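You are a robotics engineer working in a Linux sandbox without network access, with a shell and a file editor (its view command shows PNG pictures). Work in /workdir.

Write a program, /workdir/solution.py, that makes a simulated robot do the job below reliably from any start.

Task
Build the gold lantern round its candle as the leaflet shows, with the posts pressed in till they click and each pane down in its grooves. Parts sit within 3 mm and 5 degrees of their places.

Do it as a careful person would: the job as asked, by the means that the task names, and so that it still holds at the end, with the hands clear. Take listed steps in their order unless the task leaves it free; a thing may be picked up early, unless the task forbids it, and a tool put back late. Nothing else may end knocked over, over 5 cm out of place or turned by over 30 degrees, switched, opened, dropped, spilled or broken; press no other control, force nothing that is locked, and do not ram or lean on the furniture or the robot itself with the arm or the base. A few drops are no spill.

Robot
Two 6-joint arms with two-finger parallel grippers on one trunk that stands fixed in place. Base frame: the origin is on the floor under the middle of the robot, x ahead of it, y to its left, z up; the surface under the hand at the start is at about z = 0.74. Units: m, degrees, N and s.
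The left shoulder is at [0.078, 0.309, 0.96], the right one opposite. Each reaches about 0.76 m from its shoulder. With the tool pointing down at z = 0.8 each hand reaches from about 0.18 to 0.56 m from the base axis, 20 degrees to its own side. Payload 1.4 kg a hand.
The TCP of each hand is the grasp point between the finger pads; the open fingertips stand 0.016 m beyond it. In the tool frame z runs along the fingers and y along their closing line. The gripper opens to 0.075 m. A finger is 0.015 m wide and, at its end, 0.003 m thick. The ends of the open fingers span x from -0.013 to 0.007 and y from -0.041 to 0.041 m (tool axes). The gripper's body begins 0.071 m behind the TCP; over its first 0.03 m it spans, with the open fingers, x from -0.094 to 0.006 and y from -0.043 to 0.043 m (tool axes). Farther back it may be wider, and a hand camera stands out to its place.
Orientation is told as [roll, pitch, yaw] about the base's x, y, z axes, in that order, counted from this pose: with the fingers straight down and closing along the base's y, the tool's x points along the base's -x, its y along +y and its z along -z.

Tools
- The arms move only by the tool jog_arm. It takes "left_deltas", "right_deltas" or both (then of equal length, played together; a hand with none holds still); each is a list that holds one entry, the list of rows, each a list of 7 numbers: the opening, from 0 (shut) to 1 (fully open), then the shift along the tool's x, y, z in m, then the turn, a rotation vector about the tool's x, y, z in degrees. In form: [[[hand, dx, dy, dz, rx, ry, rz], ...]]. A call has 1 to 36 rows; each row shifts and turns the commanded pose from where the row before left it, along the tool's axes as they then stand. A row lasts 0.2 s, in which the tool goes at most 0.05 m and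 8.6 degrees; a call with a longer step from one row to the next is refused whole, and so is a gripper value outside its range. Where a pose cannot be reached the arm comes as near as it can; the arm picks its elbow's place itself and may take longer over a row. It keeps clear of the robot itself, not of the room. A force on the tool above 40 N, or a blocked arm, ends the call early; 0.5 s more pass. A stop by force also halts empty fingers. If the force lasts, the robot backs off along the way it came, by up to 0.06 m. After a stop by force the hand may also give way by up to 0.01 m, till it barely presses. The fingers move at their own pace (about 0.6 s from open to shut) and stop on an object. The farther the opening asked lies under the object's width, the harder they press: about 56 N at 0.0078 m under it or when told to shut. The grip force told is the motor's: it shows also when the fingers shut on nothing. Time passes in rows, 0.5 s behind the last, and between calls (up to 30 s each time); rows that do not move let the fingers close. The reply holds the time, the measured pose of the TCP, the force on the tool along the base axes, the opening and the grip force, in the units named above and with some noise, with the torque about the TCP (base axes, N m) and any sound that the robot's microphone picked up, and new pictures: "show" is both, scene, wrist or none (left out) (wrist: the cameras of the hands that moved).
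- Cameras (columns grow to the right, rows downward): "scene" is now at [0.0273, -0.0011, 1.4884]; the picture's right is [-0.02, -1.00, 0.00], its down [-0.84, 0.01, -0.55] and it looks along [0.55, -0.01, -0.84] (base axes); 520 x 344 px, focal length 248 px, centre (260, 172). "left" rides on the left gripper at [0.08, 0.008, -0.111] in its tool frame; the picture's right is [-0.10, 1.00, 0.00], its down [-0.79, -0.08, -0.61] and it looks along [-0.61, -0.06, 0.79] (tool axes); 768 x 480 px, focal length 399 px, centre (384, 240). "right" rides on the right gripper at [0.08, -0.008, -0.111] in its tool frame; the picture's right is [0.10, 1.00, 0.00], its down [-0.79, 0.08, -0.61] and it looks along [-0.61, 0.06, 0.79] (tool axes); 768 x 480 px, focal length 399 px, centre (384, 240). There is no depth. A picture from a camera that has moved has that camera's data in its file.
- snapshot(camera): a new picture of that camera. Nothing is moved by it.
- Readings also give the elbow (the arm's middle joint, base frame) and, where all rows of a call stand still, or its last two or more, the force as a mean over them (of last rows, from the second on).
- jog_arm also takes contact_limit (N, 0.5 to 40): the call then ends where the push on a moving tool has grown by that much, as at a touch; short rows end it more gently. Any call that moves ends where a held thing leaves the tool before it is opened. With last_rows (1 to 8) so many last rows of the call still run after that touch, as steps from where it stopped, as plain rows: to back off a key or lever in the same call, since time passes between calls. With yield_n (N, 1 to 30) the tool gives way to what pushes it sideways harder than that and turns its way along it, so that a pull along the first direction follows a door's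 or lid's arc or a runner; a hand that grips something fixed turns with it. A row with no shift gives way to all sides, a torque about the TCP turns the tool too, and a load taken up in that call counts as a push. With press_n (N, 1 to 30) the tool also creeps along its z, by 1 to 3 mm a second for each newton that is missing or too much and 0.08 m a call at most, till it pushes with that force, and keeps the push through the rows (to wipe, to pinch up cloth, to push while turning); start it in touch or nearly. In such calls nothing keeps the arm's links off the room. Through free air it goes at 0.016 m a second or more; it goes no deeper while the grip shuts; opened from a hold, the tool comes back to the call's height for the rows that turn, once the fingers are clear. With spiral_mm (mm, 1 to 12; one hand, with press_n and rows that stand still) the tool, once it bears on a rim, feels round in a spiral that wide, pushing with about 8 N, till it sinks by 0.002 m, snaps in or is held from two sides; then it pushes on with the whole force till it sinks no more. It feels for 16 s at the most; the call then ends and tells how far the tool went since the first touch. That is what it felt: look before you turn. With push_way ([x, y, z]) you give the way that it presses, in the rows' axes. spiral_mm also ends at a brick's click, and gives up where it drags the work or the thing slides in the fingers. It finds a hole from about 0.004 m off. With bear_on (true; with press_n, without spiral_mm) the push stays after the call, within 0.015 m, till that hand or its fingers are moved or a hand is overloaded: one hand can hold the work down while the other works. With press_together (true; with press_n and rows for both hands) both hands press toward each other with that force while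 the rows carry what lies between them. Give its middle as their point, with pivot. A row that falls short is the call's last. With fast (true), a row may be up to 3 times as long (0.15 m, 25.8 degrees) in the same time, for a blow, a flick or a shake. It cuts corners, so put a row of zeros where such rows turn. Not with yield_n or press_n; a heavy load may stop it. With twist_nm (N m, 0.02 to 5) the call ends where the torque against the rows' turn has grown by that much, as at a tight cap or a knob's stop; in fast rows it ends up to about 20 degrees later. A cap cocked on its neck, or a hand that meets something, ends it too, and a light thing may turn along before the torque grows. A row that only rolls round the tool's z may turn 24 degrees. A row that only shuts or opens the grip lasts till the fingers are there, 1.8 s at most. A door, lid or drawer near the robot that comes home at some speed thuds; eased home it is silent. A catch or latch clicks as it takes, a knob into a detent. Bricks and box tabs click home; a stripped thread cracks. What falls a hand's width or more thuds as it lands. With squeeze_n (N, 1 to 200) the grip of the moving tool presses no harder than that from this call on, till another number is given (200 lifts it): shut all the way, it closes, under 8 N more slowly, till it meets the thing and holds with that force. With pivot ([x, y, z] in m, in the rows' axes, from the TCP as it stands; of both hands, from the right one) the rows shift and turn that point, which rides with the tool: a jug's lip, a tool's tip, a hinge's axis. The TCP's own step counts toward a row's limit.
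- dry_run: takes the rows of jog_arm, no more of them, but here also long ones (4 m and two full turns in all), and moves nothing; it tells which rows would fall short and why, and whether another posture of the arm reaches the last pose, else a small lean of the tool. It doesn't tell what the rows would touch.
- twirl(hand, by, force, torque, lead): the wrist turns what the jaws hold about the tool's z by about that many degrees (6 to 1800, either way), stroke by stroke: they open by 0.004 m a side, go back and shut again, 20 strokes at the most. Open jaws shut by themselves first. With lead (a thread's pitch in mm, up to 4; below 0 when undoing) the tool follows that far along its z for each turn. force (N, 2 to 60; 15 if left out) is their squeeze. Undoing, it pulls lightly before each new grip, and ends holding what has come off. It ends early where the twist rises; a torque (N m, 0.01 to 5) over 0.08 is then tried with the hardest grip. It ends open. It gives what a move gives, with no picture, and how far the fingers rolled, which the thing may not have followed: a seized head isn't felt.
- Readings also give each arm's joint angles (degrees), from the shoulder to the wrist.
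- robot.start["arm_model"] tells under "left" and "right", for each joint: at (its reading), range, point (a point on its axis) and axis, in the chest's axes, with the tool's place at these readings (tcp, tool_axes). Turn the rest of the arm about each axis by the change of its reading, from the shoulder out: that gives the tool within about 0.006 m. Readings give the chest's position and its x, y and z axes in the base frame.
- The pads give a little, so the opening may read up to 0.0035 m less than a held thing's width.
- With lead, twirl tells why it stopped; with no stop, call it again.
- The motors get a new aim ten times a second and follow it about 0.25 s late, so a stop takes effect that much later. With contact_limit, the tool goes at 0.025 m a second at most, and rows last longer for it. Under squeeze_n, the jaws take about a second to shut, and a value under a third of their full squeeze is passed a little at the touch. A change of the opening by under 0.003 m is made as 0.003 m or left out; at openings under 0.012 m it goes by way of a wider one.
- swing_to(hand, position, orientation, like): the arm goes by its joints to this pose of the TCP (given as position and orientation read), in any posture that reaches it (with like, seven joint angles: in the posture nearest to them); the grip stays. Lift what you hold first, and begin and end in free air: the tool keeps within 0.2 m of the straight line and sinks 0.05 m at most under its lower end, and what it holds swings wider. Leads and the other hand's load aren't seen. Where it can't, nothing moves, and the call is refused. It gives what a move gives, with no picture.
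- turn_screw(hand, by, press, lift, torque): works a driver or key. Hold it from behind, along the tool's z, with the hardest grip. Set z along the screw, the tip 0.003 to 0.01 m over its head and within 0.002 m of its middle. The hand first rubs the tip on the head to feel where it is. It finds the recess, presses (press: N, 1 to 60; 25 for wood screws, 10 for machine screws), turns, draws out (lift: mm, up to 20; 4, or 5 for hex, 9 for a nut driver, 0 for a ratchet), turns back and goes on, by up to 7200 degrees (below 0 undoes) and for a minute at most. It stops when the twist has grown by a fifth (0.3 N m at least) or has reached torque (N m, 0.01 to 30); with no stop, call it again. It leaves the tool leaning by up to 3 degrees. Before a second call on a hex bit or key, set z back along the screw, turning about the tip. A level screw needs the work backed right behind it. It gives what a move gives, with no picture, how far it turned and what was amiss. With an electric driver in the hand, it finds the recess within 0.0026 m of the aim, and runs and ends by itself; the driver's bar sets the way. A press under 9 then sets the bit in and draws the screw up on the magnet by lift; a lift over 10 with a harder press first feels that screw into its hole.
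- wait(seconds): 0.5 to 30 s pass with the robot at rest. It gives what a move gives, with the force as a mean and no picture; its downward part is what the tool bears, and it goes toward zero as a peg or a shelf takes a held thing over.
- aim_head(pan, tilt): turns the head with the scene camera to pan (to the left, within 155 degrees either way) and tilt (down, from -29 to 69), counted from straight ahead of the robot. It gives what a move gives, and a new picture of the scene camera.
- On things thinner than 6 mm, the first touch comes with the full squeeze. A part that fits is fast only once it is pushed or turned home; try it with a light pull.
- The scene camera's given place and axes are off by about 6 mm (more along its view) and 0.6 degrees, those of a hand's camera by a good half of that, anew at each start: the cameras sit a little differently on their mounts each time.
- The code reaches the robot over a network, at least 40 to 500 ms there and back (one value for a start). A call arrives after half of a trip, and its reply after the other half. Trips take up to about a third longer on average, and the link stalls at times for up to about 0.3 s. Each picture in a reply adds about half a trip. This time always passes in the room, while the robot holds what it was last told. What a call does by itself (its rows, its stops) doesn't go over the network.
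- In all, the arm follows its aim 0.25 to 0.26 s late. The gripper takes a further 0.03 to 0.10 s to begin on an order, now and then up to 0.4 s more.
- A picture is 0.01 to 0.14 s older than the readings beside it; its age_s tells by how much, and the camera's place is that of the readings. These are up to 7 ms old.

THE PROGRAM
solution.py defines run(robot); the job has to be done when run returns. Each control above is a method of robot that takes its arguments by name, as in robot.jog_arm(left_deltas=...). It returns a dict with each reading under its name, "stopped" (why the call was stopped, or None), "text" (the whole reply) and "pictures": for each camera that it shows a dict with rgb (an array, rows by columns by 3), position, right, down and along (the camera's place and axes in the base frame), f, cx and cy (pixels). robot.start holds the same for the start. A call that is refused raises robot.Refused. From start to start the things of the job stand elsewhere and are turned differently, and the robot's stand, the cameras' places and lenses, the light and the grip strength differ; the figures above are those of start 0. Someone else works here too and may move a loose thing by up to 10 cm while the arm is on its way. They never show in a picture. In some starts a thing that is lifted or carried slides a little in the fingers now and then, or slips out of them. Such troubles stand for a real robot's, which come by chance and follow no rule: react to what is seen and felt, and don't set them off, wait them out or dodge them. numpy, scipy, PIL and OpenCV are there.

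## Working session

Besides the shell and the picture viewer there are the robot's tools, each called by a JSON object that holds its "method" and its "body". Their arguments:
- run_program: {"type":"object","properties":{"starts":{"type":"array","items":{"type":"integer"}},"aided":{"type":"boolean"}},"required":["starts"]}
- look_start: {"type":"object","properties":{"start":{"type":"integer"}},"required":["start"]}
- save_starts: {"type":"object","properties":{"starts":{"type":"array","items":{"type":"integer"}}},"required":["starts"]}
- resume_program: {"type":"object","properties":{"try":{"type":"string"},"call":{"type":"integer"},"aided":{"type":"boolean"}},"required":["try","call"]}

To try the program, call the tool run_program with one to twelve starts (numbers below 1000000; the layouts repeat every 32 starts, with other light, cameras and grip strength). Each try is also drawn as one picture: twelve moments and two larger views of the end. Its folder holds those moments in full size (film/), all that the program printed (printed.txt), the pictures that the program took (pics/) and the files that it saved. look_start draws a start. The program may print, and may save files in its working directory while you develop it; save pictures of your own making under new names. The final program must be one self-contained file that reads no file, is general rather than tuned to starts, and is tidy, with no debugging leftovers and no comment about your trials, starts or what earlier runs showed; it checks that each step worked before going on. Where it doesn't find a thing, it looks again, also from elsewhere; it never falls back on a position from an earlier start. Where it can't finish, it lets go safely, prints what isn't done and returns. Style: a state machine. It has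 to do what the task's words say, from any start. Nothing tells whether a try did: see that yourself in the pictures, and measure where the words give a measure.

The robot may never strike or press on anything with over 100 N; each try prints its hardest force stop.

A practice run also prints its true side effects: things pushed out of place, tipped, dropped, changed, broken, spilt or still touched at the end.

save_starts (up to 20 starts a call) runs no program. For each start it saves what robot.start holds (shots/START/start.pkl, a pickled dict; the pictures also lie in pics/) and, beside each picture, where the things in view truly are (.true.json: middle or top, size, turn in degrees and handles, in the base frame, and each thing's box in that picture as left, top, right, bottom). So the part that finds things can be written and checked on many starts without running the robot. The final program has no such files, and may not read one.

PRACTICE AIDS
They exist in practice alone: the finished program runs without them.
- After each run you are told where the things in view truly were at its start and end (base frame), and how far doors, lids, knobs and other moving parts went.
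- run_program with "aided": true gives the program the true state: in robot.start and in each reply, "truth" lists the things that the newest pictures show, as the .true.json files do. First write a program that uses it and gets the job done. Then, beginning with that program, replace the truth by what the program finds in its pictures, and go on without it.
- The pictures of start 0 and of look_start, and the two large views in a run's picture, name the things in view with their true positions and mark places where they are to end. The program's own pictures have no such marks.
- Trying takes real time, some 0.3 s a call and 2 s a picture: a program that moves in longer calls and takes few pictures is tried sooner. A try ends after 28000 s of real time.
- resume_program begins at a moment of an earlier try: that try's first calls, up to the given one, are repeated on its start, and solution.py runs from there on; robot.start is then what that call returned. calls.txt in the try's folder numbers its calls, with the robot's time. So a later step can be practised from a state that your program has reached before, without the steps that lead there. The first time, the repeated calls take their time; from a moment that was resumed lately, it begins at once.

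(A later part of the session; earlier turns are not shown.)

```bash
cd /workdir; cat src/52_plan.py; cat src/57_flat.py
```

```text
# --------------------------------------------------------------------------
# Choosing grips, a place to watch from, and a site for the base
# --------------------------------------------------------------------------
PAD, DEEP = shift(-0.002, 0, 0.007), shift(-0.0035, 0, 0.0025)
SOCKETS = [spin(90 * k) @ shift(0.048, 0.048, 0.02) for k in range(4)]
GROOVES = [spin(90 * k) @ shift(0, 0.048, 0.02) for k in range(4)]
CANDLE_PLACE, ROOF_PLACE = shift(z=0.02), shift(z=0.132)
POST_HEIGHT = 0.12
LEEWAY = 0.03
JOSTLED = doubt(0.5, 0, 0, 0.5)
WEIGHTS = {"base": 7.0, "roof": 2.3, "candle": 0.7, "post": 0.5, "pane": 0.6}


class Handling:
    """How a kind of thing is held. holds are (cost, tool pose in the thing's frame);
    the thing looks the same after a turn by period. Lengths are in m."""

    def __init__(self, holds, period, width, opening, back, lift, rise, push=0.0):
        self.costs, self.holds = (np.array(column) for column in zip(*holds))
        self.turns = turns(2, np.arange(0, 360, period))
        self.width, self.opening, self.back, self.lift, self.rise = width, opening, back, lift, rise
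        self.push = push

    def tools(self, T):
        """Tool poses for each hold and each turn, with the thing at T."""
        return T @ self.turns @ self.holds[:, None]


def holds(point, yaws, tilts, best_tilt, at=PAD):
    return [(abs(tilt - best_tilt) / 60, tool_pose(point, yaw, tilt) @ inv(at)) for yaw in yaws for tilt in tilts]


HANDLING = {
    "candle": Handling(holds((0, 0, 0.045), [0], range(0, 66, 8), 16), 15, 0.04, 0.075, 0.055, 0.02, 0.025),
    "post": Handling(holds((0, 0, 0.087), [0], range(8, 56, 6), 22), 90, 0.018, 0.042, 0.055, 0.026, 0.026, 36),
    "pane": Handling(holds((0, 0, 0.096), [0], range(-30, 46, 5), 20), 180, 0.004, 0.026, 0.047, 0.028, 0.132),
    "roof": Handling(holds((0, 0, 0.058), range(0, 90, 15), range(0, 46, 9), 18, DEEP), 90,
                     0.028, 0.06, 0.05, 0.02, 0.026),
    "base": Handling(holds((0, 0, 0.0225), range(0, 90, 15), range(0, 41, 8), 8, shift(0.004, 0, 0.016)), 90,
                     0.05, 0.075, 0.04, 0.008, 0.008),
}

FALLEN = {
    "candle": Handling(holds((0, 0, 0.04), [0], range(-176, 180, 8), 16), 15, 0.04, 0.07, 0.045, 0.02, 0.025),
    "post": Handling(holds((0, 0, 0.085), [0], range(-176, 180, 8), 22, shift(-0.002, 0, 0.012)),
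                     90, 0.018, 0.038, 0.04, 0.026, 0.026),
    "pane": Handling(holds((0, 0, 0.098), [0], range(-60, 61, 10), 10), 180, 0.004, 0.04, 0.04, 0.028, 0.132),
    "roof": Handling(holds((0, 0, 0.058), range(0, 90, 15), range(-18, 64, 9), 18), 90, 0.028, 0.06, 0.045, 0.02, 0.026),
}
ROOF_SLOPE = pose(rot(Y * 111.7), (0.0578, 0, 0.0078))
BY_THE_RIM = Handling([(abs(tilt) / 60, ROOF_SLOPE @ tool_pose((0, 0, 0), yaw, tilt))
                       for yaw in (-90, 90) for tilt in range(-15, 31, 15)], 90, 0.0105, 0.04, 0.05, 0.02, 0.02)
LYING = {"candle": pose(rot(Y * 90), (-0.03, 0, 0.02)), "post": pose(rot(Y * 90), (-0.055, 0, 0.009)),
         "pane": pose(rot(X * 90), (0, 0.058, 0.002))}
UPSET_ROOF = [pose(rot(Y * 133.1), (0.01, 0, 0.0537)), pose(rot(Y * 143), (0.01, 0, 0.0615)) @ spin(45)]
PROPPED_ROOF = about((0.063, 0, 0), pose(rot(Y * 48)))


def handling_of(thing):
    if isinstance(thing.parent, Arm):
        return thing.parent.handling
    if thing.kind == "roof" and lean_of(thing.pose()) > 85:
        return BY_THE_RIM
    return FALLEN.get(thing.kind, HANDLING[thing.kind]) if lean_of(thing.pose()) > 15 else HANDLING[thing.kind]


def lift_of(thing):
    """How far a thing has to be lifted to come free."""
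    handling = handling_of(thing)
    return handling.rise if getattr(thing.parent, "kind", None) == "base" else handling.lift


def ease(arm, handling, T, obstacles, lift, push=0.0):
    """For each hold and turn, from 1 down to 0 or less: how well the arm reaches a thing
    at T, pushes it down, lifts it and backs off from it, clear of the obstacles."""
    tools = handling.tools(T)
    flat = tools.reshape(-1, 4, 4)
    phases = np.stack([flat, flat @ shift(z=-handling.back), shift(z=lift) @ flat], 1)
    quality = np.full(len(flat), -1.0)
    near = joint_room(joint_angles(arm.side, flat)) > -7
    if near.any():
        q = arm.joints_for(phases[near].reshape(-1, 4, 4))
        gaps = obstacles.gaps(arm_balls(arm.frames(q), handling.opening))
        quality[near] = np.minimum((joint_room(q) - 1) / 20, (gaps - 0.002) / 0.012).reshape(-1, 3).min(1)
        if push:
            q = arm.bent(q[::3], -Z * push)
            gaps = Obstacles([("platform", PLATFORM)], table=False, side=arm.side).gaps(arm_balls(arm_frames(arm.side, q), handling.width))
            quality[near] = np.minimum(quality[near], np.minimum(joint_room(q) / 8, gaps / 0.015))
    return np.minimum(quality, 1).reshape(tools.shape[:2])


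def strain(quality):
    return np.where(quality > 0, (1 - quality) ** 2 * 2, np.inf)


def best_grip(bench, thing, goal, arms):
    """The cheapest way to take a thing to a goal: (cost, arm, tool pose in the thing's frame)."""
    handling, options = handling_of(thing), []
    for arm in arms:
        here, there = (bench.obstacles(arm, without, other_arm=False) for without in ([thing], bench.family(thing)))
        take = strain(ease(arm, handling, thing.pose(), here, lift_of(thing)))
        leave = strain(ease(arm, handling, goal, there, handling.rise, handling.push)).min(1)
        costs = take + (leave + handling.costs)[:, None] + bench.whim(take.shape)
        hold, turn = np.unravel_index(costs.argmin(), costs.shape)
        options.append((costs[hold, turn], arm, handling.turns[turn] @ handling.holds[hold]))
    return min(options, key=lambda option: option[0])


def best_turn(bench, arm, thing, goal, handling):
    """Of the poses at the goal that look alike, the easiest for a held thing, and its cost."""
    held = Handling([(0, inv(thing.pose()) @ arm.pose())], 360 / len(handling.turns), handling.width,
                    handling.opening, handling.back, handling.lift, handling.rise, handling.push)
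    costs = strain(ease(arm, held, goal, bench.obstacles(arm, other_arm=False), held.rise, held.push) * 0.9 + 0.1)[0]
    costs = costs + 0.1 * distance(held.tools(goal)[0], arm.pose())
    return held.turns[costs.argmin()], costs.min()


def best_views(bench, arm, target, points, across=None, busy=None):
    """A few tool poses from which the arm's camera sees points round a target well, if
    possible at right angles to a direction. busy gives tool poses and the load of
    the other arm, the first of them as it will stand for the picture."""
    obstacles, other = bench.obstacles(arm, other_arm=busy is None), bench.other(arm)
    screens = [(thing.shape, thing.pose(), -0.001) for thing in bench.placed() if thing.parent is not other]
    screens.append((PLATFORM_SHAPE, PLATFORM, 0.0))
    frames = other.frames(other.joints() if busy is None else other.joints_for(busy[0]))
    if busy is not None:
        obstacles.balls = shunned(arm_balls(frames, 0.045, busy[1]))
    screens += [(shape, frames[0, link], 0.0) for link, shape in LIMB_SHAPES.items()]
    screens.append((gripper_shape(other.side, other.opening)[0], frames[0, 6], 0.0))
    tools, merits = [], []
    for yaw, slope, span in itertools.product(range(-180, 180, 15), (16, 26, 37, 49, 62), (0.23, 0.28, 0.34, 0.42)):
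        way = -tool_pose((0, 0, 0), yaw, 90 - slope)[:3, 2]
        T = tool_pose((0, 0, 0), yaw, 62 - slope)
        T[:3, 3] = target + way * span - T[:3, :3] @ arm.camera.local[:3, 3]
        tools.append(T)
        merits.append((1.15 - (0 if across is None else (way @ across) ** 2)) * np.cos(np.radians(slope - 20)) / span)
    tools, merits = np.array(tools), np.array(merits) / (1 + bench.whim(len(merits)))
    near = joint_room(joint_angles(arm.side, tools)) > 8
    tools, merits = tools[near], merits[near]
    q = arm.joints_for(tools)
    rows = arm_balls(arm.frames(q), FULL_OPENING)
    inside = (np.abs(rows[..., :2]) + rows[..., 3:] < np.maximum((0.58, 0.56), np.abs(target[:2]))).all((1, 2))
    free = inside & (joint_room(q) > 4) & (outreach(arm.frames(q)) > 0.1) & (obstacles.gaps(rows) > 0.018)
    own, best = gripper_shape(arm.side, FULL_OPENING)[0], [(0.0, None)] * 4
    for merit, T in sorted(zip(merits[free], tools[free]), key=lambda pair: -pair[0]):
        if merit <= best[-1][0]:
            break
        camera = T @ arm.camera.local
        seen = carry(inv(camera), points)
        shown = (np.abs(seen[:, :2]) < seen[:, 2:] * (0.9, 0.57)).all(1)
        shown &= ~hidden_by(screens + [(own, T, 0.003)], camera[:3, 3], points)
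        merit *= shown.mean() ** 2 * (1 - 0.3 * min(1, float(distance(T, arm.pose())) / 0.3))
        best = sorted(best + [(merit, T)], key=lambda pair: -pair[0])[:4]
    return [T for merit, T in best if merit > 0]


def site_cost(bench, site, movable):
    """How hard it would be to build on a base at this site; infinite if it cannot be done."""
    lantern = [("post", site @ socket) for socket in SOCKETS]
    cost = 0.0
    for arm, parts, places in ((bench.left, bench.posts, SOCKETS), (bench.right, bench.panes, GROOVES),
                               (bench.left, [bench.roof], [ROOF_PLACE])):
        handling, worst = HANDLING[parts[0].kind], 0.0
        obstacles = bench.obstacles(arm, movable + parts[:1] * (len(parts) == 1), other_arm=False)
        leave = [strain(ease(arm, handling, site @ place, obstacles, handling.rise, handling.push)).min(1)
                 for place in places]
        for part in (part for part in parts if part.placed() and part.parent is not bench.base):
            around = bench.obstacles(arm, movable + parts, other_arm=False)
            take = strain(ease(arm, handling, part.pose(), around, handling.lift)).min(1)
            if take.min() == np.inf:
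                take = handling.costs
            else:
                around.things += lantern
                take = strain(ease(arm, handling, part.pose(), around, handling.lift)).min(1)
            worst = max(worst, *[(take + place + handling.costs).min() for place in leave])
        cost += worst
    return cost


def best_site(bench, movable):
    """Where the base should stand, and the cost. Things in movable are not in the way."""
    here = standing(*bench.base.point()[:2], yaw_of(bench.base.pose()), TABLE)
    sites = np.array([standing(x, y, yaw, TABLE) for x, y, yaw in
                      lattice(np.arange(0.28, 0.45, 0.02), np.arange(-0.21, 0.1, 0.02), (-12, 3, 18))])
    sites = sites[bench.on_table(moved_balls(sites, BALLS["base"]))]
    gaps = bench.clutter(movable).gaps(moved_balls(sites, BALLS["base"]))
    guesses = np.linalg.norm(sites[:, :2, 3] - (0.33, -0.06), axis=1) * 4 + np.abs(sites[:, 1, 0] - 0.05) * 0.5
    guesses += np.where(gaps > 0.015, ramp(gaps, 0.05, 0.015) * 0.5, np.inf)
    best = (site_cost(bench, here, movable) - 0.2 + norm(here[:2, 3] - (0.33, -0.06)) * 4, here)
    for _ in range(12):
        k = guesses.argmin()
        if guesses[k] < best[0]:
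            best = min(best, (guesses[k] + site_cost(bench, sites[k], movable), sites[k]), key=lambda pair: pair[0])
        guesses[distance(sites, sites[k]) < 0.03] = np.inf
    return best


def best_drag(bench, arm, handle, way):
    """The cost and the grip for sliding a block this way by a part that stands in it."""
    block, handling = handle.parent, HANDLING[handle.kind]
    costs = handling.costs[:, None]
    for block.local in (pose(t=way) @ block.local, block.local):
        costs = costs + strain(ease(arm, handling, handle.pose(), bench.obstacles(arm, [handle], other_arm=False), 0))
    hold, turn = np.unravel_index(costs.argmin(), costs.shape)
    return costs.min(), handling.turns[turn] @ handling.holds[hold]


def best_draw(bench, arm, parts, goal):
    """How to draw a block nearer so that all its parts come in reach: the cost, the part
    to hold it by, and the shift. The block has to go most of the way back."""
    handle = min(parts, key=lambda part: norm(part.point()[:2] - arm_foot(arm.side)[:2]))
    block, options = handle.parent, [(np.inf, None, None)]
    home, start, others = block.local, block.pose(), bench.clutter(bench.family(block))
    inward = bearing(arm_foot(arm.side) - block.point())
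    for turn, length in itertools.product(range(-45, 46, 15), np.arange(LEEWAY, 0.2, 0.025)):
        way = heading(inward + turn) * length
        swept = moved_balls(np.array([pose(t=way * part) @ start for part in np.linspace(0, 1, 8)]), BALLS[block.kind])
        gaps, slip = others.gaps(swept), abs(way @ start[:3, 0]) * (handle.kind == "pane")
        if gaps.min() > min(0.012, gaps[0] - 0.001) and bench.on_table(swept[-1]) and slip < 0.04:
            cost = best_drag(bench, arm, handle, way)[0] / 2 + 3 * length + 25 * slip + abs(turn) / 200
            block.local = pose(t=way) @ home
            cost += max(best_grip(bench, part, goal, [arm])[0] for part in parts if part is not handle)
            block.local = pose(t=unit(way) * LEEWAY) @ home
            options.append((cost + min(best_grip(bench, handle, goal, [arm])[0], 4) / 4, handle, way))
            block.local = home
    return min(options, key=lambda option: option[0])


def best_rest(bench, thing, goals, arms):
    """A way to lay a fallen thing down so that it can then be taken to one of the goals: (cost, arm, tool
    pose in the thing's frame, where to let it go, where it will lie). A roof is left to topple onto its skirt."""
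    others, now, options = bench.clutter([thing]), thing.local, [(np.inf,) + (None,) * 4]
    ends = np.array([PROPPED_ROOF, np.eye(4)] if thing.kind == "roof" else [LYING[thing.kind]] * 2)
    for _ in range(600):
        left, rest = standing(*bench.random.uniform((0.28, -0.3, 0), (0.52, 0.35, 360)), TABLE) @ ends
        rows = moved_balls(rest, BALLS[thing.kind])
        if others.gaps(rows) > 0.025 and bench.on_table(rows - [0.03, 0, 0, 0]) and len(options) < 12:
            cost, arm, hold = best_grip(bench, thing, left, arms)
            if cost < np.inf:
                thing.local = rest @ inv(thing.pose()) @ now
                cost += min(best_grip(bench, thing, goal, arms)[0] for goal in goals) * 2
                thing.local = now
                options += [(cost, arm, hold, left, rest)] * bool(cost < np.inf)
    return min(options, key=lambda option: option[0])




# --------------------------------------------------------------------------
# What lies where the fingers cannot get round it is pressed on and slid away. A flat
# pane is too wide for them: it is slid to a stop and tipped up against that.
# --------------------------------------------------------------------------
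PANE_LENGTH, TIPS, GRIP_SLOPE, ARC = 0.117, shift(0.001, 0, 0.0155), 62, range(0, 79, 6)
FACES = {kind: shift(0, -half, middle) @ pose(rot(X * 90))
         for kind, half, middle in (("pane", 0.002, PANE_LENGTH / 2), ("post", 0.009, 0.055), ("candle", 0.02, 0.031))}
BEFORE_STOP = shift(0, PANE_LENGTH / 2 + 0.01, 0.004)


def pressing(opening, spots, yaws, tilts, cost=0.0):
    """Fingertips on a face, at some spots (mm) of it."""
    return Handling([(cost + norm(spot[:2]) * 12 + abs(tilt) / 60,
                      tool_pose(spot + Z * abs(tilt) / 12000, yaw, tilt) @ inv(TIPS))
                     for spot in lattice(*spots) / 1000 for yaw in yaws for tilt in tilts],
                    180, opening, opening, 0.03, 0.0, 0.0)


ALL_YAWS, ALL_TILTS = range(0, 180, 20), (-30, -15, 0, 25, 45)
PRESSING = {"pane": [pressing(0.06, ([0], (-25, 0, 25), [0]), ALL_YAWS, (0, 25, 45)),
                     pressing(0.006, ((-24, 0, 24), (-40, 0, 40), [0]), ALL_YAWS, ALL_TILTS, 2.0)],
            "post": [pressing(0.006, ([0], (-40, 0, 40), [0]), ALL_YAWS, ALL_TILTS)],
            "candle": [pressing(0.028, ([0], (-12, 0, 12), [-6]), (75, 90, 105), (-30, -15, 0, 20, 40, 55))]}
STOPS = {"base": [spin(90 * k) @ shift(x, 0.067) for k in range(4) for x in (-0.025, 0, 0.025)],
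         "pane block": [spin(180 * k) @ side for k in range(2) for side in
                        (shift(0, 0.095), *(spin(90) @ shift(x, 0.055) for x in (-0.04, 0, 0.04)))]}


def face_of(thing):
    """A frame in the middle of a lying thing's upper face, with y along its length."""
    return max(thing.pose() @ HANDLING[thing.kind].turns @ FACES[thing.kind], key=lambda face: face[2, 2])


def under(face, kind):
    return face @ inv(FACES[kind])


def propped(slope):
    """A pane with its foot at a stop. The stop faces along y."""
    return pose(rot(X * (slope - 90)), (0, 0.003, 0.002))


def tipping(hold):
    """Tool poses at a stop. The back of one finger pushes the pane's end and lifts it along an arc.
    Then it lets the pane fall onto the other finger, and the hand goes to the hold."""
    def pushing(slope, gap):
        tip = propped(slope) @ shift(0, 0.001, PANE_LENGTH + gap)
        hand = tool_pose((0, FALLEN["pane"].opening / 2 + 0.003, 0), 0 if hold[1, 1] > 0 else 180)
        return pose(rot(X * (2 - slope * 0.6)), tip[:3, 3]) @ hand @ inv(TIPS)

    arc = [pushing(slope, 0) for slope in ARC]
    return np.array([pushing(0, 0.022), *arc, pushing(ARC[-1], 0.009), propped(GRIP_SLOPE) @ hold])


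def best_slide(bench, pane, goal):
    """The cost of sliding a pane's face to a goal by way of at most one other pose, and the first leg.
    A pane turns with the fingers only while it slides."""
    def legs(starts, ends):
        steps = ends - starts
        steps[:, 2] = wrap(steps[:, 2], 180)
        x, y, yaw = (starts[..., None, :] + steps[:, None] * np.linspace(0, 1, 9)[:, None]).reshape(-1, 3).T
        faces = turns(2, yaw)
        faces[:, :3, 3] = np.c_[x, y, np.full(len(x), goal[2, 3])]
        gaps = bench.clutter([pane]).gaps(moved_balls(under(faces, "pane"), BALLS["pane"]))
        risks = np.clip(0.007 - gaps, 0, None) * 3000 + ramp(gaps, 0.03, 0) + (x < bench.edge + 0.035) * 30
        lengths = np.hypot(steps[:, 0], steps[:, 1])
        too_sharp = np.maximum(np.abs(steps[:, 2]) * 0.0016 - 0.005 - lengths, 0)
        return (lengths + 5 * too_sharp) * (3 + risks.reshape(-1, 9).mean(1)), faces[8::9]

    start, end = (np.r_[T[:2, 3], yaw_of(T)] for T in (face_of(pane), goal))
    ways = np.vstack([end, bench.random.uniform((0.24, -0.4, 0), (0.58, 0.25, 180), (150, 3)),
                      start + bench.random.normal(size=(250, 3)) * (0.05, 0.05, 25)])
    costs, stations = legs(start, ways)
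    costs += legs(ways, end)[0] + 0.1 * (np.arange(len(ways)) > 0)
    return costs.min(), stations[costs.argmin()]


def best_stop(bench, pane, goal):
    """Where to tip a pane up so that it can be taken to a goal: the cost, the thing that stops it,
    the stop's frame, the arm, its hold, and where to slide the pane first."""
    now, options = pane.local, [(np.inf,) + (None,) * 5]
    for holder in (bench.base, bench.pane_block):
        for stop in holder.pose() @ STOPS[holder.kind]:
            pane.local = stop @ propped(GRIP_SLOPE) @ inv(pane.pose()) @ now
            cost, arm, hold = best_grip(bench, pane, goal, bench.arms)
            pane.local, obstacles = now, bench.obstacles(arm, [pane], other_arm=False)
            q, obstacles.floor = arm.joints_for(stop @ tipping(hold)), 0.0
            gaps = obstacles.gaps(arm_balls(arm.frames(q), FALLEN["pane"].opening))
            cost += strain(min(joint_room(q).min() / 15, gaps.min() / 0.012, 1)) + 0.4 * (holder is not bench.base)
            rows = moved_balls(under(stop @ BEFORE_STOP, "pane"), BALLS["pane"])
            if cost < np.inf and bench.on_table(rows + [0.02, 0, 0, 0]) and bench.clutter([pane]).gaps(rows) > 0.005:
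                length, station = best_slide(bench, pane, stop @ BEFORE_STOP)
                options.append((cost / 2 + length, holder, stop, arm, hold, station))
    return min(options, key=lambda option: option[0])


def best_press(bench, thing, station):
    """How one hand can slide a thing farthest toward a station: (cost, arm, handling, hold, faces on the way)."""
    faces, options = np.array([blend(face_of(thing), station, part) for part in np.linspace(0, 1, 7)]), []
    for arm, handling in itertools.product(bench.arms, PRESSING[thing.kind]):
        obstacles = bench.obstacles(arm, [thing], other_arm=False)
        obstacles.floor -= 0.012
        costs = strain(np.minimum.accumulate([ease(arm, handling, face, obstacles, 0) for face in faces]))[1:]
        costs += handling.costs[:, None] + bench.whim(costs.shape[1:]) - np.arange(6)[:, None, None] * 0.4
        last, hold, turn = np.unravel_index(costs.argmin(), costs.shape)
        options.append((costs.min(), arm, handling, handling.turns[turn] @ handling.holds[hold], faces[:last + 2]))
    return min(options, key=lambda option: option[0])


def best_clearing(bench, thing):
    """A station near a lying thing where the fingers would get round it, with little rubbing on the way."""
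    face, others, kind, options = face_of(thing), bench.clutter([thing]), thing.kind, []
    flat = standing(*face[:2, 3], yaw_of(face), TABLE - 2 * FACES[kind][1, 3])
    for turn, length in itertools.product(range(0, 360, 15), (0.035, 0.06, 0.09, 0.13)):
        moves = np.array([pose(t=heading(yaw_of(face) + turn) * length * part) for part in np.linspace(0, 1, 8)])
        gaps, end = others.gaps(moved_balls(under(moves @ face, kind), BALLS[kind])), under(moves[-1] @ flat, kind)
        rows, rub = moved_balls(end, BALLS[kind]), max(min(0.004, gaps[0]) - gaps.min(), 0)
        if rub < 0.012 and others.gaps(rows) > 0.004 and bench.on_table(rows):
            quality = max(ease(arm, FALLEN[kind], end, bench.obstacles(arm, [thing], other_arm=False), 0.02).max()
                          for arm in bench.arms)
            cost = length * 8 + rub * 150 - quality * 2 - min(others.gaps(rows), 0.04) * 20
            options.append((cost, moves[-1] @ flat))
    if not options:
        raise Trouble(f"there is no room to slide the {kind} into")
    options = [(cost + best_press(bench, thing, station)[0], station)
               for cost, station in sorted(options, key=lambda option: option[0])[:6]]
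    return min(options, key=lambda option: option[0])[1]


def slide_flat(bench, thing, station):
    """Press on a thing with both fingertips and slide it toward a station, as far as one hand can."""
    cost, arm, handling, hold, faces = best_press(bench, thing, station)
    if cost == np.inf:
        raise Trouble(f"no hand can reach the {thing.kind} to slide it")
    overturn = np.clip(yaw_of(inv(faces[0]) @ faces[-1]) / 3, -8, 8)
    approach(bench, arm, thing, inv(thing.pose()) @ faces[0] @ hold, handling)
    arm.settle(face_of(thing) @ hold @ shift(z=-0.004), 0.002)
    arm.move(face_of(thing) @ hold @ shift(z=0.001), 0.003)
    try:
        for part, face in zip(np.linspace(0, 1, len(faces)), faces):
            goal = face @ spin(overturn * part) @ hold
            arm.steer(shift(z=arm.point()[2] - goal[2, 3]) @ goal, thrust=-6 * Z)
    finally:
        thing.put(ROOM, under(blend(faces[0], face, 0.9), thing.kind), doubt(7, 0.7, 0.7, 9), FACES[thing.kind])
    arm.relax()
    arm.steer(arm.pose() @ shift(z=-handling.back), 0.012)
    see(bench, [thing], arm)


def tip_up(bench, arm, pane, holder, stop, hold):
    """Push a pane square against a stop, raise it, grip it and lift it."""
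    tools, arm.handling = tipping(hold), FALLEN["pane"]
    x, y, _, _, _, yaw = offset(inv(stop) @ face_of(pane))
    foot = standing(x / 1000, y / 1000, wrap(yaw, 180), 0) @ shift(y=-PANE_LENGTH / 2 - 0.003)
    start, stop = stop @ foot @ tools[0], stop @ shift(foot[0, 3])
    thrusts = np.array([(stop @ propped(slope))[None, :3, 2] * -5.5 for slope in ARC])
    approach(bench, arm, pane, inv(pane.pose()) @ start, arm.handling)
    arm.settle(shift(z=0.002) @ start, 0.002)
    arm.move(np.array([start, stop @ tools[1]]), 0.006, thrusts[0] * [[[0]], [[1]]] - 1.5 * Z)
    pane.put(ROOM, stop @ propped(0), np.zeros(6))
    pane.lose()
    holder.loosen(doubt(3, 0, 0, 2))
    arm.move(stop @ tools[1:-2], 0.008, thrusts)
    arm.move(stop @ tools[-2], 0.004)
    arm.steer(stop @ tools[-1])
    close_on(arm, pane)
    pane.put(ROOM, stop @ propped(GRIP_SLOPE), doubt(5, 5, 5, 5))
    lift(bench, arm, pane, hold)
    slots = [place for place in free_places(bench, pane) if place[0] is bench.pane_block]
    arm.source = min(slots, key=lambda slot: norm(carry(slot[0].pose(), slot[1][:3, 3]) - arm_foot(arm.side)))
```

```bash
cd /workdir; cat src/56_skills.py
```

```text
# --------------------------------------------------------------------------
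# Taking things and setting them in
# --------------------------------------------------------------------------
def see(bench, wanted, *arms):
    """Look with these hands, and insist that each wanted thing, or what rides on it, shows where it should."""
    for _ in range(2):
        seen, missing = bench.look(*arms)
        lost = [thing for thing in wanted if bench.support(thing, seen, missing) < 1]
        if not lost:
            break
    for thing in {*wanted, *seen, *missing}:
        thing.misses = thing.misses + 1 if thing in lost + missing and thing not in seen else 0
    if lost:
        raise Trouble(f"the {lost[0].kind} is not seen where it should be")


def approach(bench, arm, thing, hold, handling):
    """Bring the tool to a little behind hold, which is given in the thing's frame, and look."""
    arm.asked_opening = handling.opening
    bench.park(bench.other(arm))
    for _ in range(3):
        bench.travel(arm, thing.pose() @ hold @ shift(z=-handling.back))
        see(bench, [thing], arm)
        if distance(arm.pose(), thing.pose() @ hold @ shift(z=-handling.back)) < 0.015:
            return


def close_on(arm, thing):
    arm.grip(0.0)
    if not arm.holds(arm.handling.width):
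        raise Trouble(f"the fingers missed the {thing.kind}")


def grip(bench, arm, thing, hold):
    def short_of(length):
        return thing.pose() @ hold @ shift(z=-length)

    arm.handling = handling_of(thing)
    approach(bench, arm, thing, hold, arm.handling)
    arm.settle(short_of(arm.handling.back - 0.015), 0.003)
    arm.steer(short_of(0.006))
    see(bench, [thing], arm)
    arm.settle(short_of(0), 0.0014)
    close_on(arm, thing)


def take(bench, arm, thing, hold):
    grip(bench, arm, thing, hold)
    lift(bench, arm, thing, hold)


def lift(bench, arm, thing, hold):
    """Lift a thing that is gripped. The fingers have centred it and turned it square to them."""
    hold = hold @ nudge(offset(inv(thing.pose() @ hold) @ arm.pose()) * [1, 0, 1, 0, 1, 0])
    arm.source = thing.parent, inv(thing.parent.pose()) @ thing.pose()
    arm.lifted = shift(z=lift_of(thing)) @ arm.pose()
    thing.parent.loosen(JOSTLED)
    thing.put(arm, inv(hold), SLACK[thing.kind] * 2 + [0, 0.2, 0, 0.3, 0, 0.5], hold @ PAD)
    arm.weight, arm.lead = sum(WEIGHTS[part.kind] for part in bench.family(arm)), np.eye(4)
    while arm.lifted[2, 3] - arm.point()[2] > 0.035:
        arm.steer(blend(arm.pose(), arm.lifted, 0.025 / (arm.lifted[2, 3] - arm.point()[2])))
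    arm.settle(arm.lifted, 0.0025)
    see(bench, [thing], arm)


def drag_block(bench, arm, handle, way):
    """Slide a block over the table by one of the parts that stand in it. A pane may slip along its slot."""
    block = handle.parent
    grip(bench, arm, handle, best_drag(bench, arm, handle, way)[1])
    start, first = arm.pose(), block.local
    try:
        for part in np.linspace(0, 1, int(norm(way) / 0.015) + 2)[1:]:
            arm.steer(pose(t=way * part) @ start)
        arm.settle(pose(t=way) @ start, 0.003)
    finally:
        block.local = shift(*(arm.point() - start[:3, 3])[:2]) @ first
        slip = ALONG_SLOT * abs(way @ first[:3, 0]) * 300 * (handle.kind == "pane")
        block.loosen(doubt(3, 0, 0, 3) + slip)
        handle.loosen(slip)
    arm.relax()
    arm.grip(arm.handling.opening)
    arm.steer(arm.pose() @ shift(z=-arm.handling.back), 0.012)
    see(bench, [block], arm)


def back_off(bench, arm):
    """Get a hand out of a tight place: upward with a load, else backward."""
    load = bench.load(arm)
    lengths = np.arange(0, 0.16 if load else 0.07, 0.01)
    tools = np.array([shift(z=k) @ arm.pose() if load else arm.pose() @ shift(z=-k) for k in lengths])
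    q = arm.joints_for(tools)
    gaps = bench.obstacles(arm, other_arm=False).gaps(arm_balls(arm.frames(q), arm.opening, load))
    best = np.where(np.minimum.accumulate(joint_room(q)) > -2, np.minimum(gaps, 0.02), -1).argmax()
    for tool in tools[1:best + 1][::-2][::-1]:
        arm.steer(tool)


class Carry:
    """A thing in a hand, bound for a pose on another thing or in the room.
    place is an upright frame there, and rest is how the thing is to sit in it."""

    def __init__(self, bench, thing, onto, goal):
        self.bench, self.thing, self.onto = bench, thing, onto
        self.arm, self.eyes, self.handling = thing.parent, [thing.parent], thing.parent.handling
        turn, self.cost = best_turn(bench, self.arm, thing, onto.pose() @ goal, self.handling)
        self.place = standing(*goal[:2, 3], yaw_of(goal), goal[2, 3])
        self.rest, self.landmarks = inv(self.place) @ goal @ turn, []

    def tool(self, away):
        """The tool's pose when the thing is this far away from its place."""
        return self.onto.pose() @ self.place @ away @ self.rest @ inv(self.thing.pose()) @ self.arm.pose()

    def away(self):
        return inv(self.onto.pose() @ self.place) @ self.thing.pose() @ inv(self.rest)

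    def height(self):
        return self.away()[2, 3]

    def look(self, slid=0.0):
        """Look, allowing for a slide in the fingers by some mm."""
        self.thing.loosen(SLACK[self.thing.kind] * slid)
        see(self.bench, [self.thing] + self.landmarks, *self.eyes)

    def arrive(self):
        self.bench.park(self.bench.other(self.arm))
        for _ in range(3):
            self.bench.travel(self.arm, *[self.tool(shift(z=self.handling.rise + extra)) for extra in (0.014, 0)])
            self.look(5)
            if norm(self.away()[:2, 3]) < 0.015:
                return
        raise Trouble(f"the {self.thing.kind} does not get over its place")

    def watch(self, points, across):
        """Bring the other hand to where it sees some points at the place, across a direction."""
        other, points = self.bench.other(self.arm), carry(self.onto.pose() @ self.place, points)
        tools = np.array([self.tool(shift(z=self.height() * part)) for part in (0.8, 1, 0.4, 0)])
        swaying = [shift(*way) @ tool for tool in tools for way in lattice((-0.008, 0.008), (-0.008, 0.008), [-0.003])]
        goals = best_views(self.bench, other, points.mean(0), points, across, (tools, self.bench.load(self.arm)))
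        other.asked_opening = FULL_OPENING
        while goals:
            goals = goals[self.bench.travel(other, *goals) + 1:]
            if self.arm.allowed(self.arm.aims_for(self.arm.joints_for(np.array(swaying)))):
                self.eyes, self.landmarks = [self.arm, other], [self.onto]
                return self.look(5)
        self.bench.park(other)

    def tries(self, failure):
        """Count off tries. After each that failed, stop pushing and trust less what was seen."""
        for count in range(4):
            yield shift(*self.bench.random.normal(size=2) * 0.0003 * count)
            self.arm.relax()
            self.thing.loosen(SLACK[self.thing.kind] * 4 + 0.15)
            self.onto.loosen(JOSTLED * 2)
            for arm in self.eyes:
                self.bench.belief.loosen(arm.play, PLAY * 2)
        raise Trouble(failure)

    def steer(self, *aways):
        for away in aways:
            self.arm.steer(self.tool(away))

    def settle(self, away, tolerance):
        self.arm.settle(self.tool(away), tolerance, inv(self.arm.pose()) @ self.thing.pose())

    def touched(self):
        """Look again after a touch, which may have moved things a little."""
        self.onto.loosen(JOSTLED)
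        self.bench.belief.loosen(self.arm.play, PLAY * 0.7)
        self.look(0.8)

    def let_go(self, topples_to=None):
        away = self.away()
        if topples_to is not None:
            self.thing.put(ROOM, topples_to, doubt(8, 0.1, 0.05, 5))
        elif self.onto is ROOM:
            level = standing(*away[:2, 3], yaw_of(away), 0)
            self.thing.put(ROOM, self.place @ level @ self.rest, doubt(2.5, 0.1, 0.05, 1.5), inv(self.rest))
        else:
            self.thing.put(self.onto, self.place @ self.rest, doubt(0.7, 2, 0.7, 0.7))
        self.onto.loosen(JOSTLED)
        self.arm.weight = 0.0
        self.arm.relax()
        self.arm.grip(self.handling.opening)
        self.arm.steer(self.arm.pose() @ shift(z=-self.handling.back), 0.012)
        self.look()

    def seated(self):
        x, y, z, *turn = offset(self.away())
        return norm([x, y, z]) < 2.6 and norm(turn[:2]) < 3


def lower_base(job):
    bench, arm, over = job.bench, job.arm, shift(z=job.handling.rise)
    path = np.array([blend(arm.pose(), job.tool(over), part) for part in np.linspace(0, 1, 25)])
    q, obstacles = arm.joints_for(path), bench.obstacles(arm)
    obstacles.floor = 0.0
    gaps = obstacles.gaps(arm_balls(arm.frames(q), arm.opening, bench.load(arm)))
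    if joint_room(q).min() > 0 and gaps.min() > min(0.008, gaps[0] - 0.001):
        for tool in path[6::6]:
            arm.steer(tool, 0.012)
    else:
        job.arrive()
    job.look(3)
    job.steer(shift(z=0.004), np.eye(4), shift(z=-0.003))


def lower(job, depth):
    """Set a thing down into a recess of this depth. On the table the fingertips may touch first."""
    job.landmarks = [job.onto] * (job.onto is not ROOM)
    job.arrive()
    for aside in job.tries(f"the {job.thing.kind} does not go down into its place"):
        job.steer(shift(z=depth + 0.007))
        job.look()
        job.settle(aside @ shift(z=depth + 0.003), 0.0012)
        job.steer(*[aside @ shift(z=z) for z in np.linspace(depth - 0.003, -0.001, int(depth / 0.004) + 1)])
        job.touched()
        if job.height() < (0.009 if job.onto is ROOM else 0.003):
            return


def insert_post(job):
    """Tells whether it clicked. Held from the side, it is only stood in its socket."""
    arm, clicks = job.arm, job.arm.clicks
    job.arrive()
    job.watch(lattice((-0.011, 0.011), (-0.011, 0.011), (0.002, 0.015, 0.04)),
              heading(bearing(job.thing.point() - arm.camera.point())))
    for aside in job.tries("the post does not find its socket"):
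        job.steer(shift(z=0.021))
        job.look()
        job.steer(shift(z=0.018), aside @ shift(z=0.016))
        job.settle(aside @ shift(z=0.0145), 0.0009)
        job.steer(*[aside @ shift(z=z) for z in (0.0125, 0.01, 0.007, 0.003)])
        if job.height() < 0.009 or arm.clicks > clicks:
            break
    job.steer(shift(z=0.001))
    if not job.handling.push:
        return arm.clicks > clicks
    q = arm.joints()
    for aims in (arm.aims_for(q, -Z * force) for force in range(8, 50, 4)):
        if arm.clicks > clicks or arm.halted:
            break
        if len(job.eyes) > 1 and not arm.allowed(aims):
            job.bench.park(job.eyes.pop())
        arm.send(aims, 0.01)
    arm.send(arm.aims_for(q), 0.015)
    if arm.clicks == clicks:
        raise Trouble("the post did not click")
    return True


def slide_pane(job):
    """One corner goes into its groove first, and its post guides the other corner in."""
    def cocked(x, z, tilt=3.6):
        return pose(rot(Y * tilt), (x / 1000, 0, POST_HEIGHT + z / 1000))

    job.arrive()
    job.watch(lattice((-0.043, -0.035, 0.035, 0.043), [0], (0.11, 0.123, 0.135)),
              (job.onto.pose() @ job.place)[:3, 0])
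    for aside in job.tries("the pane does not find its grooves"):
        job.steer(cocked(-1, 11))
        job.look()
        job.steer(cocked(-1, 7))
        job.settle(aside @ cocked(-1.2, 4.5), 0.0009)
        job.steer(*[aside @ cocked(*way) for way in ((-1.2, 2), (-1, -0.5), (1.4, -1), (1.8, -1.3), (1.4, -3.5),
                                                     (1.2, -6.5, 3), (1.2, -9, 2))])
        job.touched()
        if job.height() < POST_HEIGHT - 0.005:
            break
    job.steer(*[shift(z=z) for z in (0.105, 0.09, 0.07, 0.05, 0.03, 0.012, 0.003, -0.002)])
    job.touched()


def lower_roof(job):
    job.arrive()
    job.watch(lattice((-0.06, 0.06), (-0.06, 0.06), (-0.1, -0.05, -0.01, 0.02)),
              heading(bearing(job.thing.point() - job.arm.camera.point())))
    for aside in job.tries("the roof does not go down over the posts"):
        job.steer(shift(z=0.018))
        job.look()
        job.steer(shift(z=0.014))
        job.settle(aside @ shift(z=0.0105), 0.0009)
        job.steer(*[aside @ shift(z=z) for z in (0.007, 0.003, -0.001)])
        job.touched()
        if job.height() < 0.0028:
            return
```

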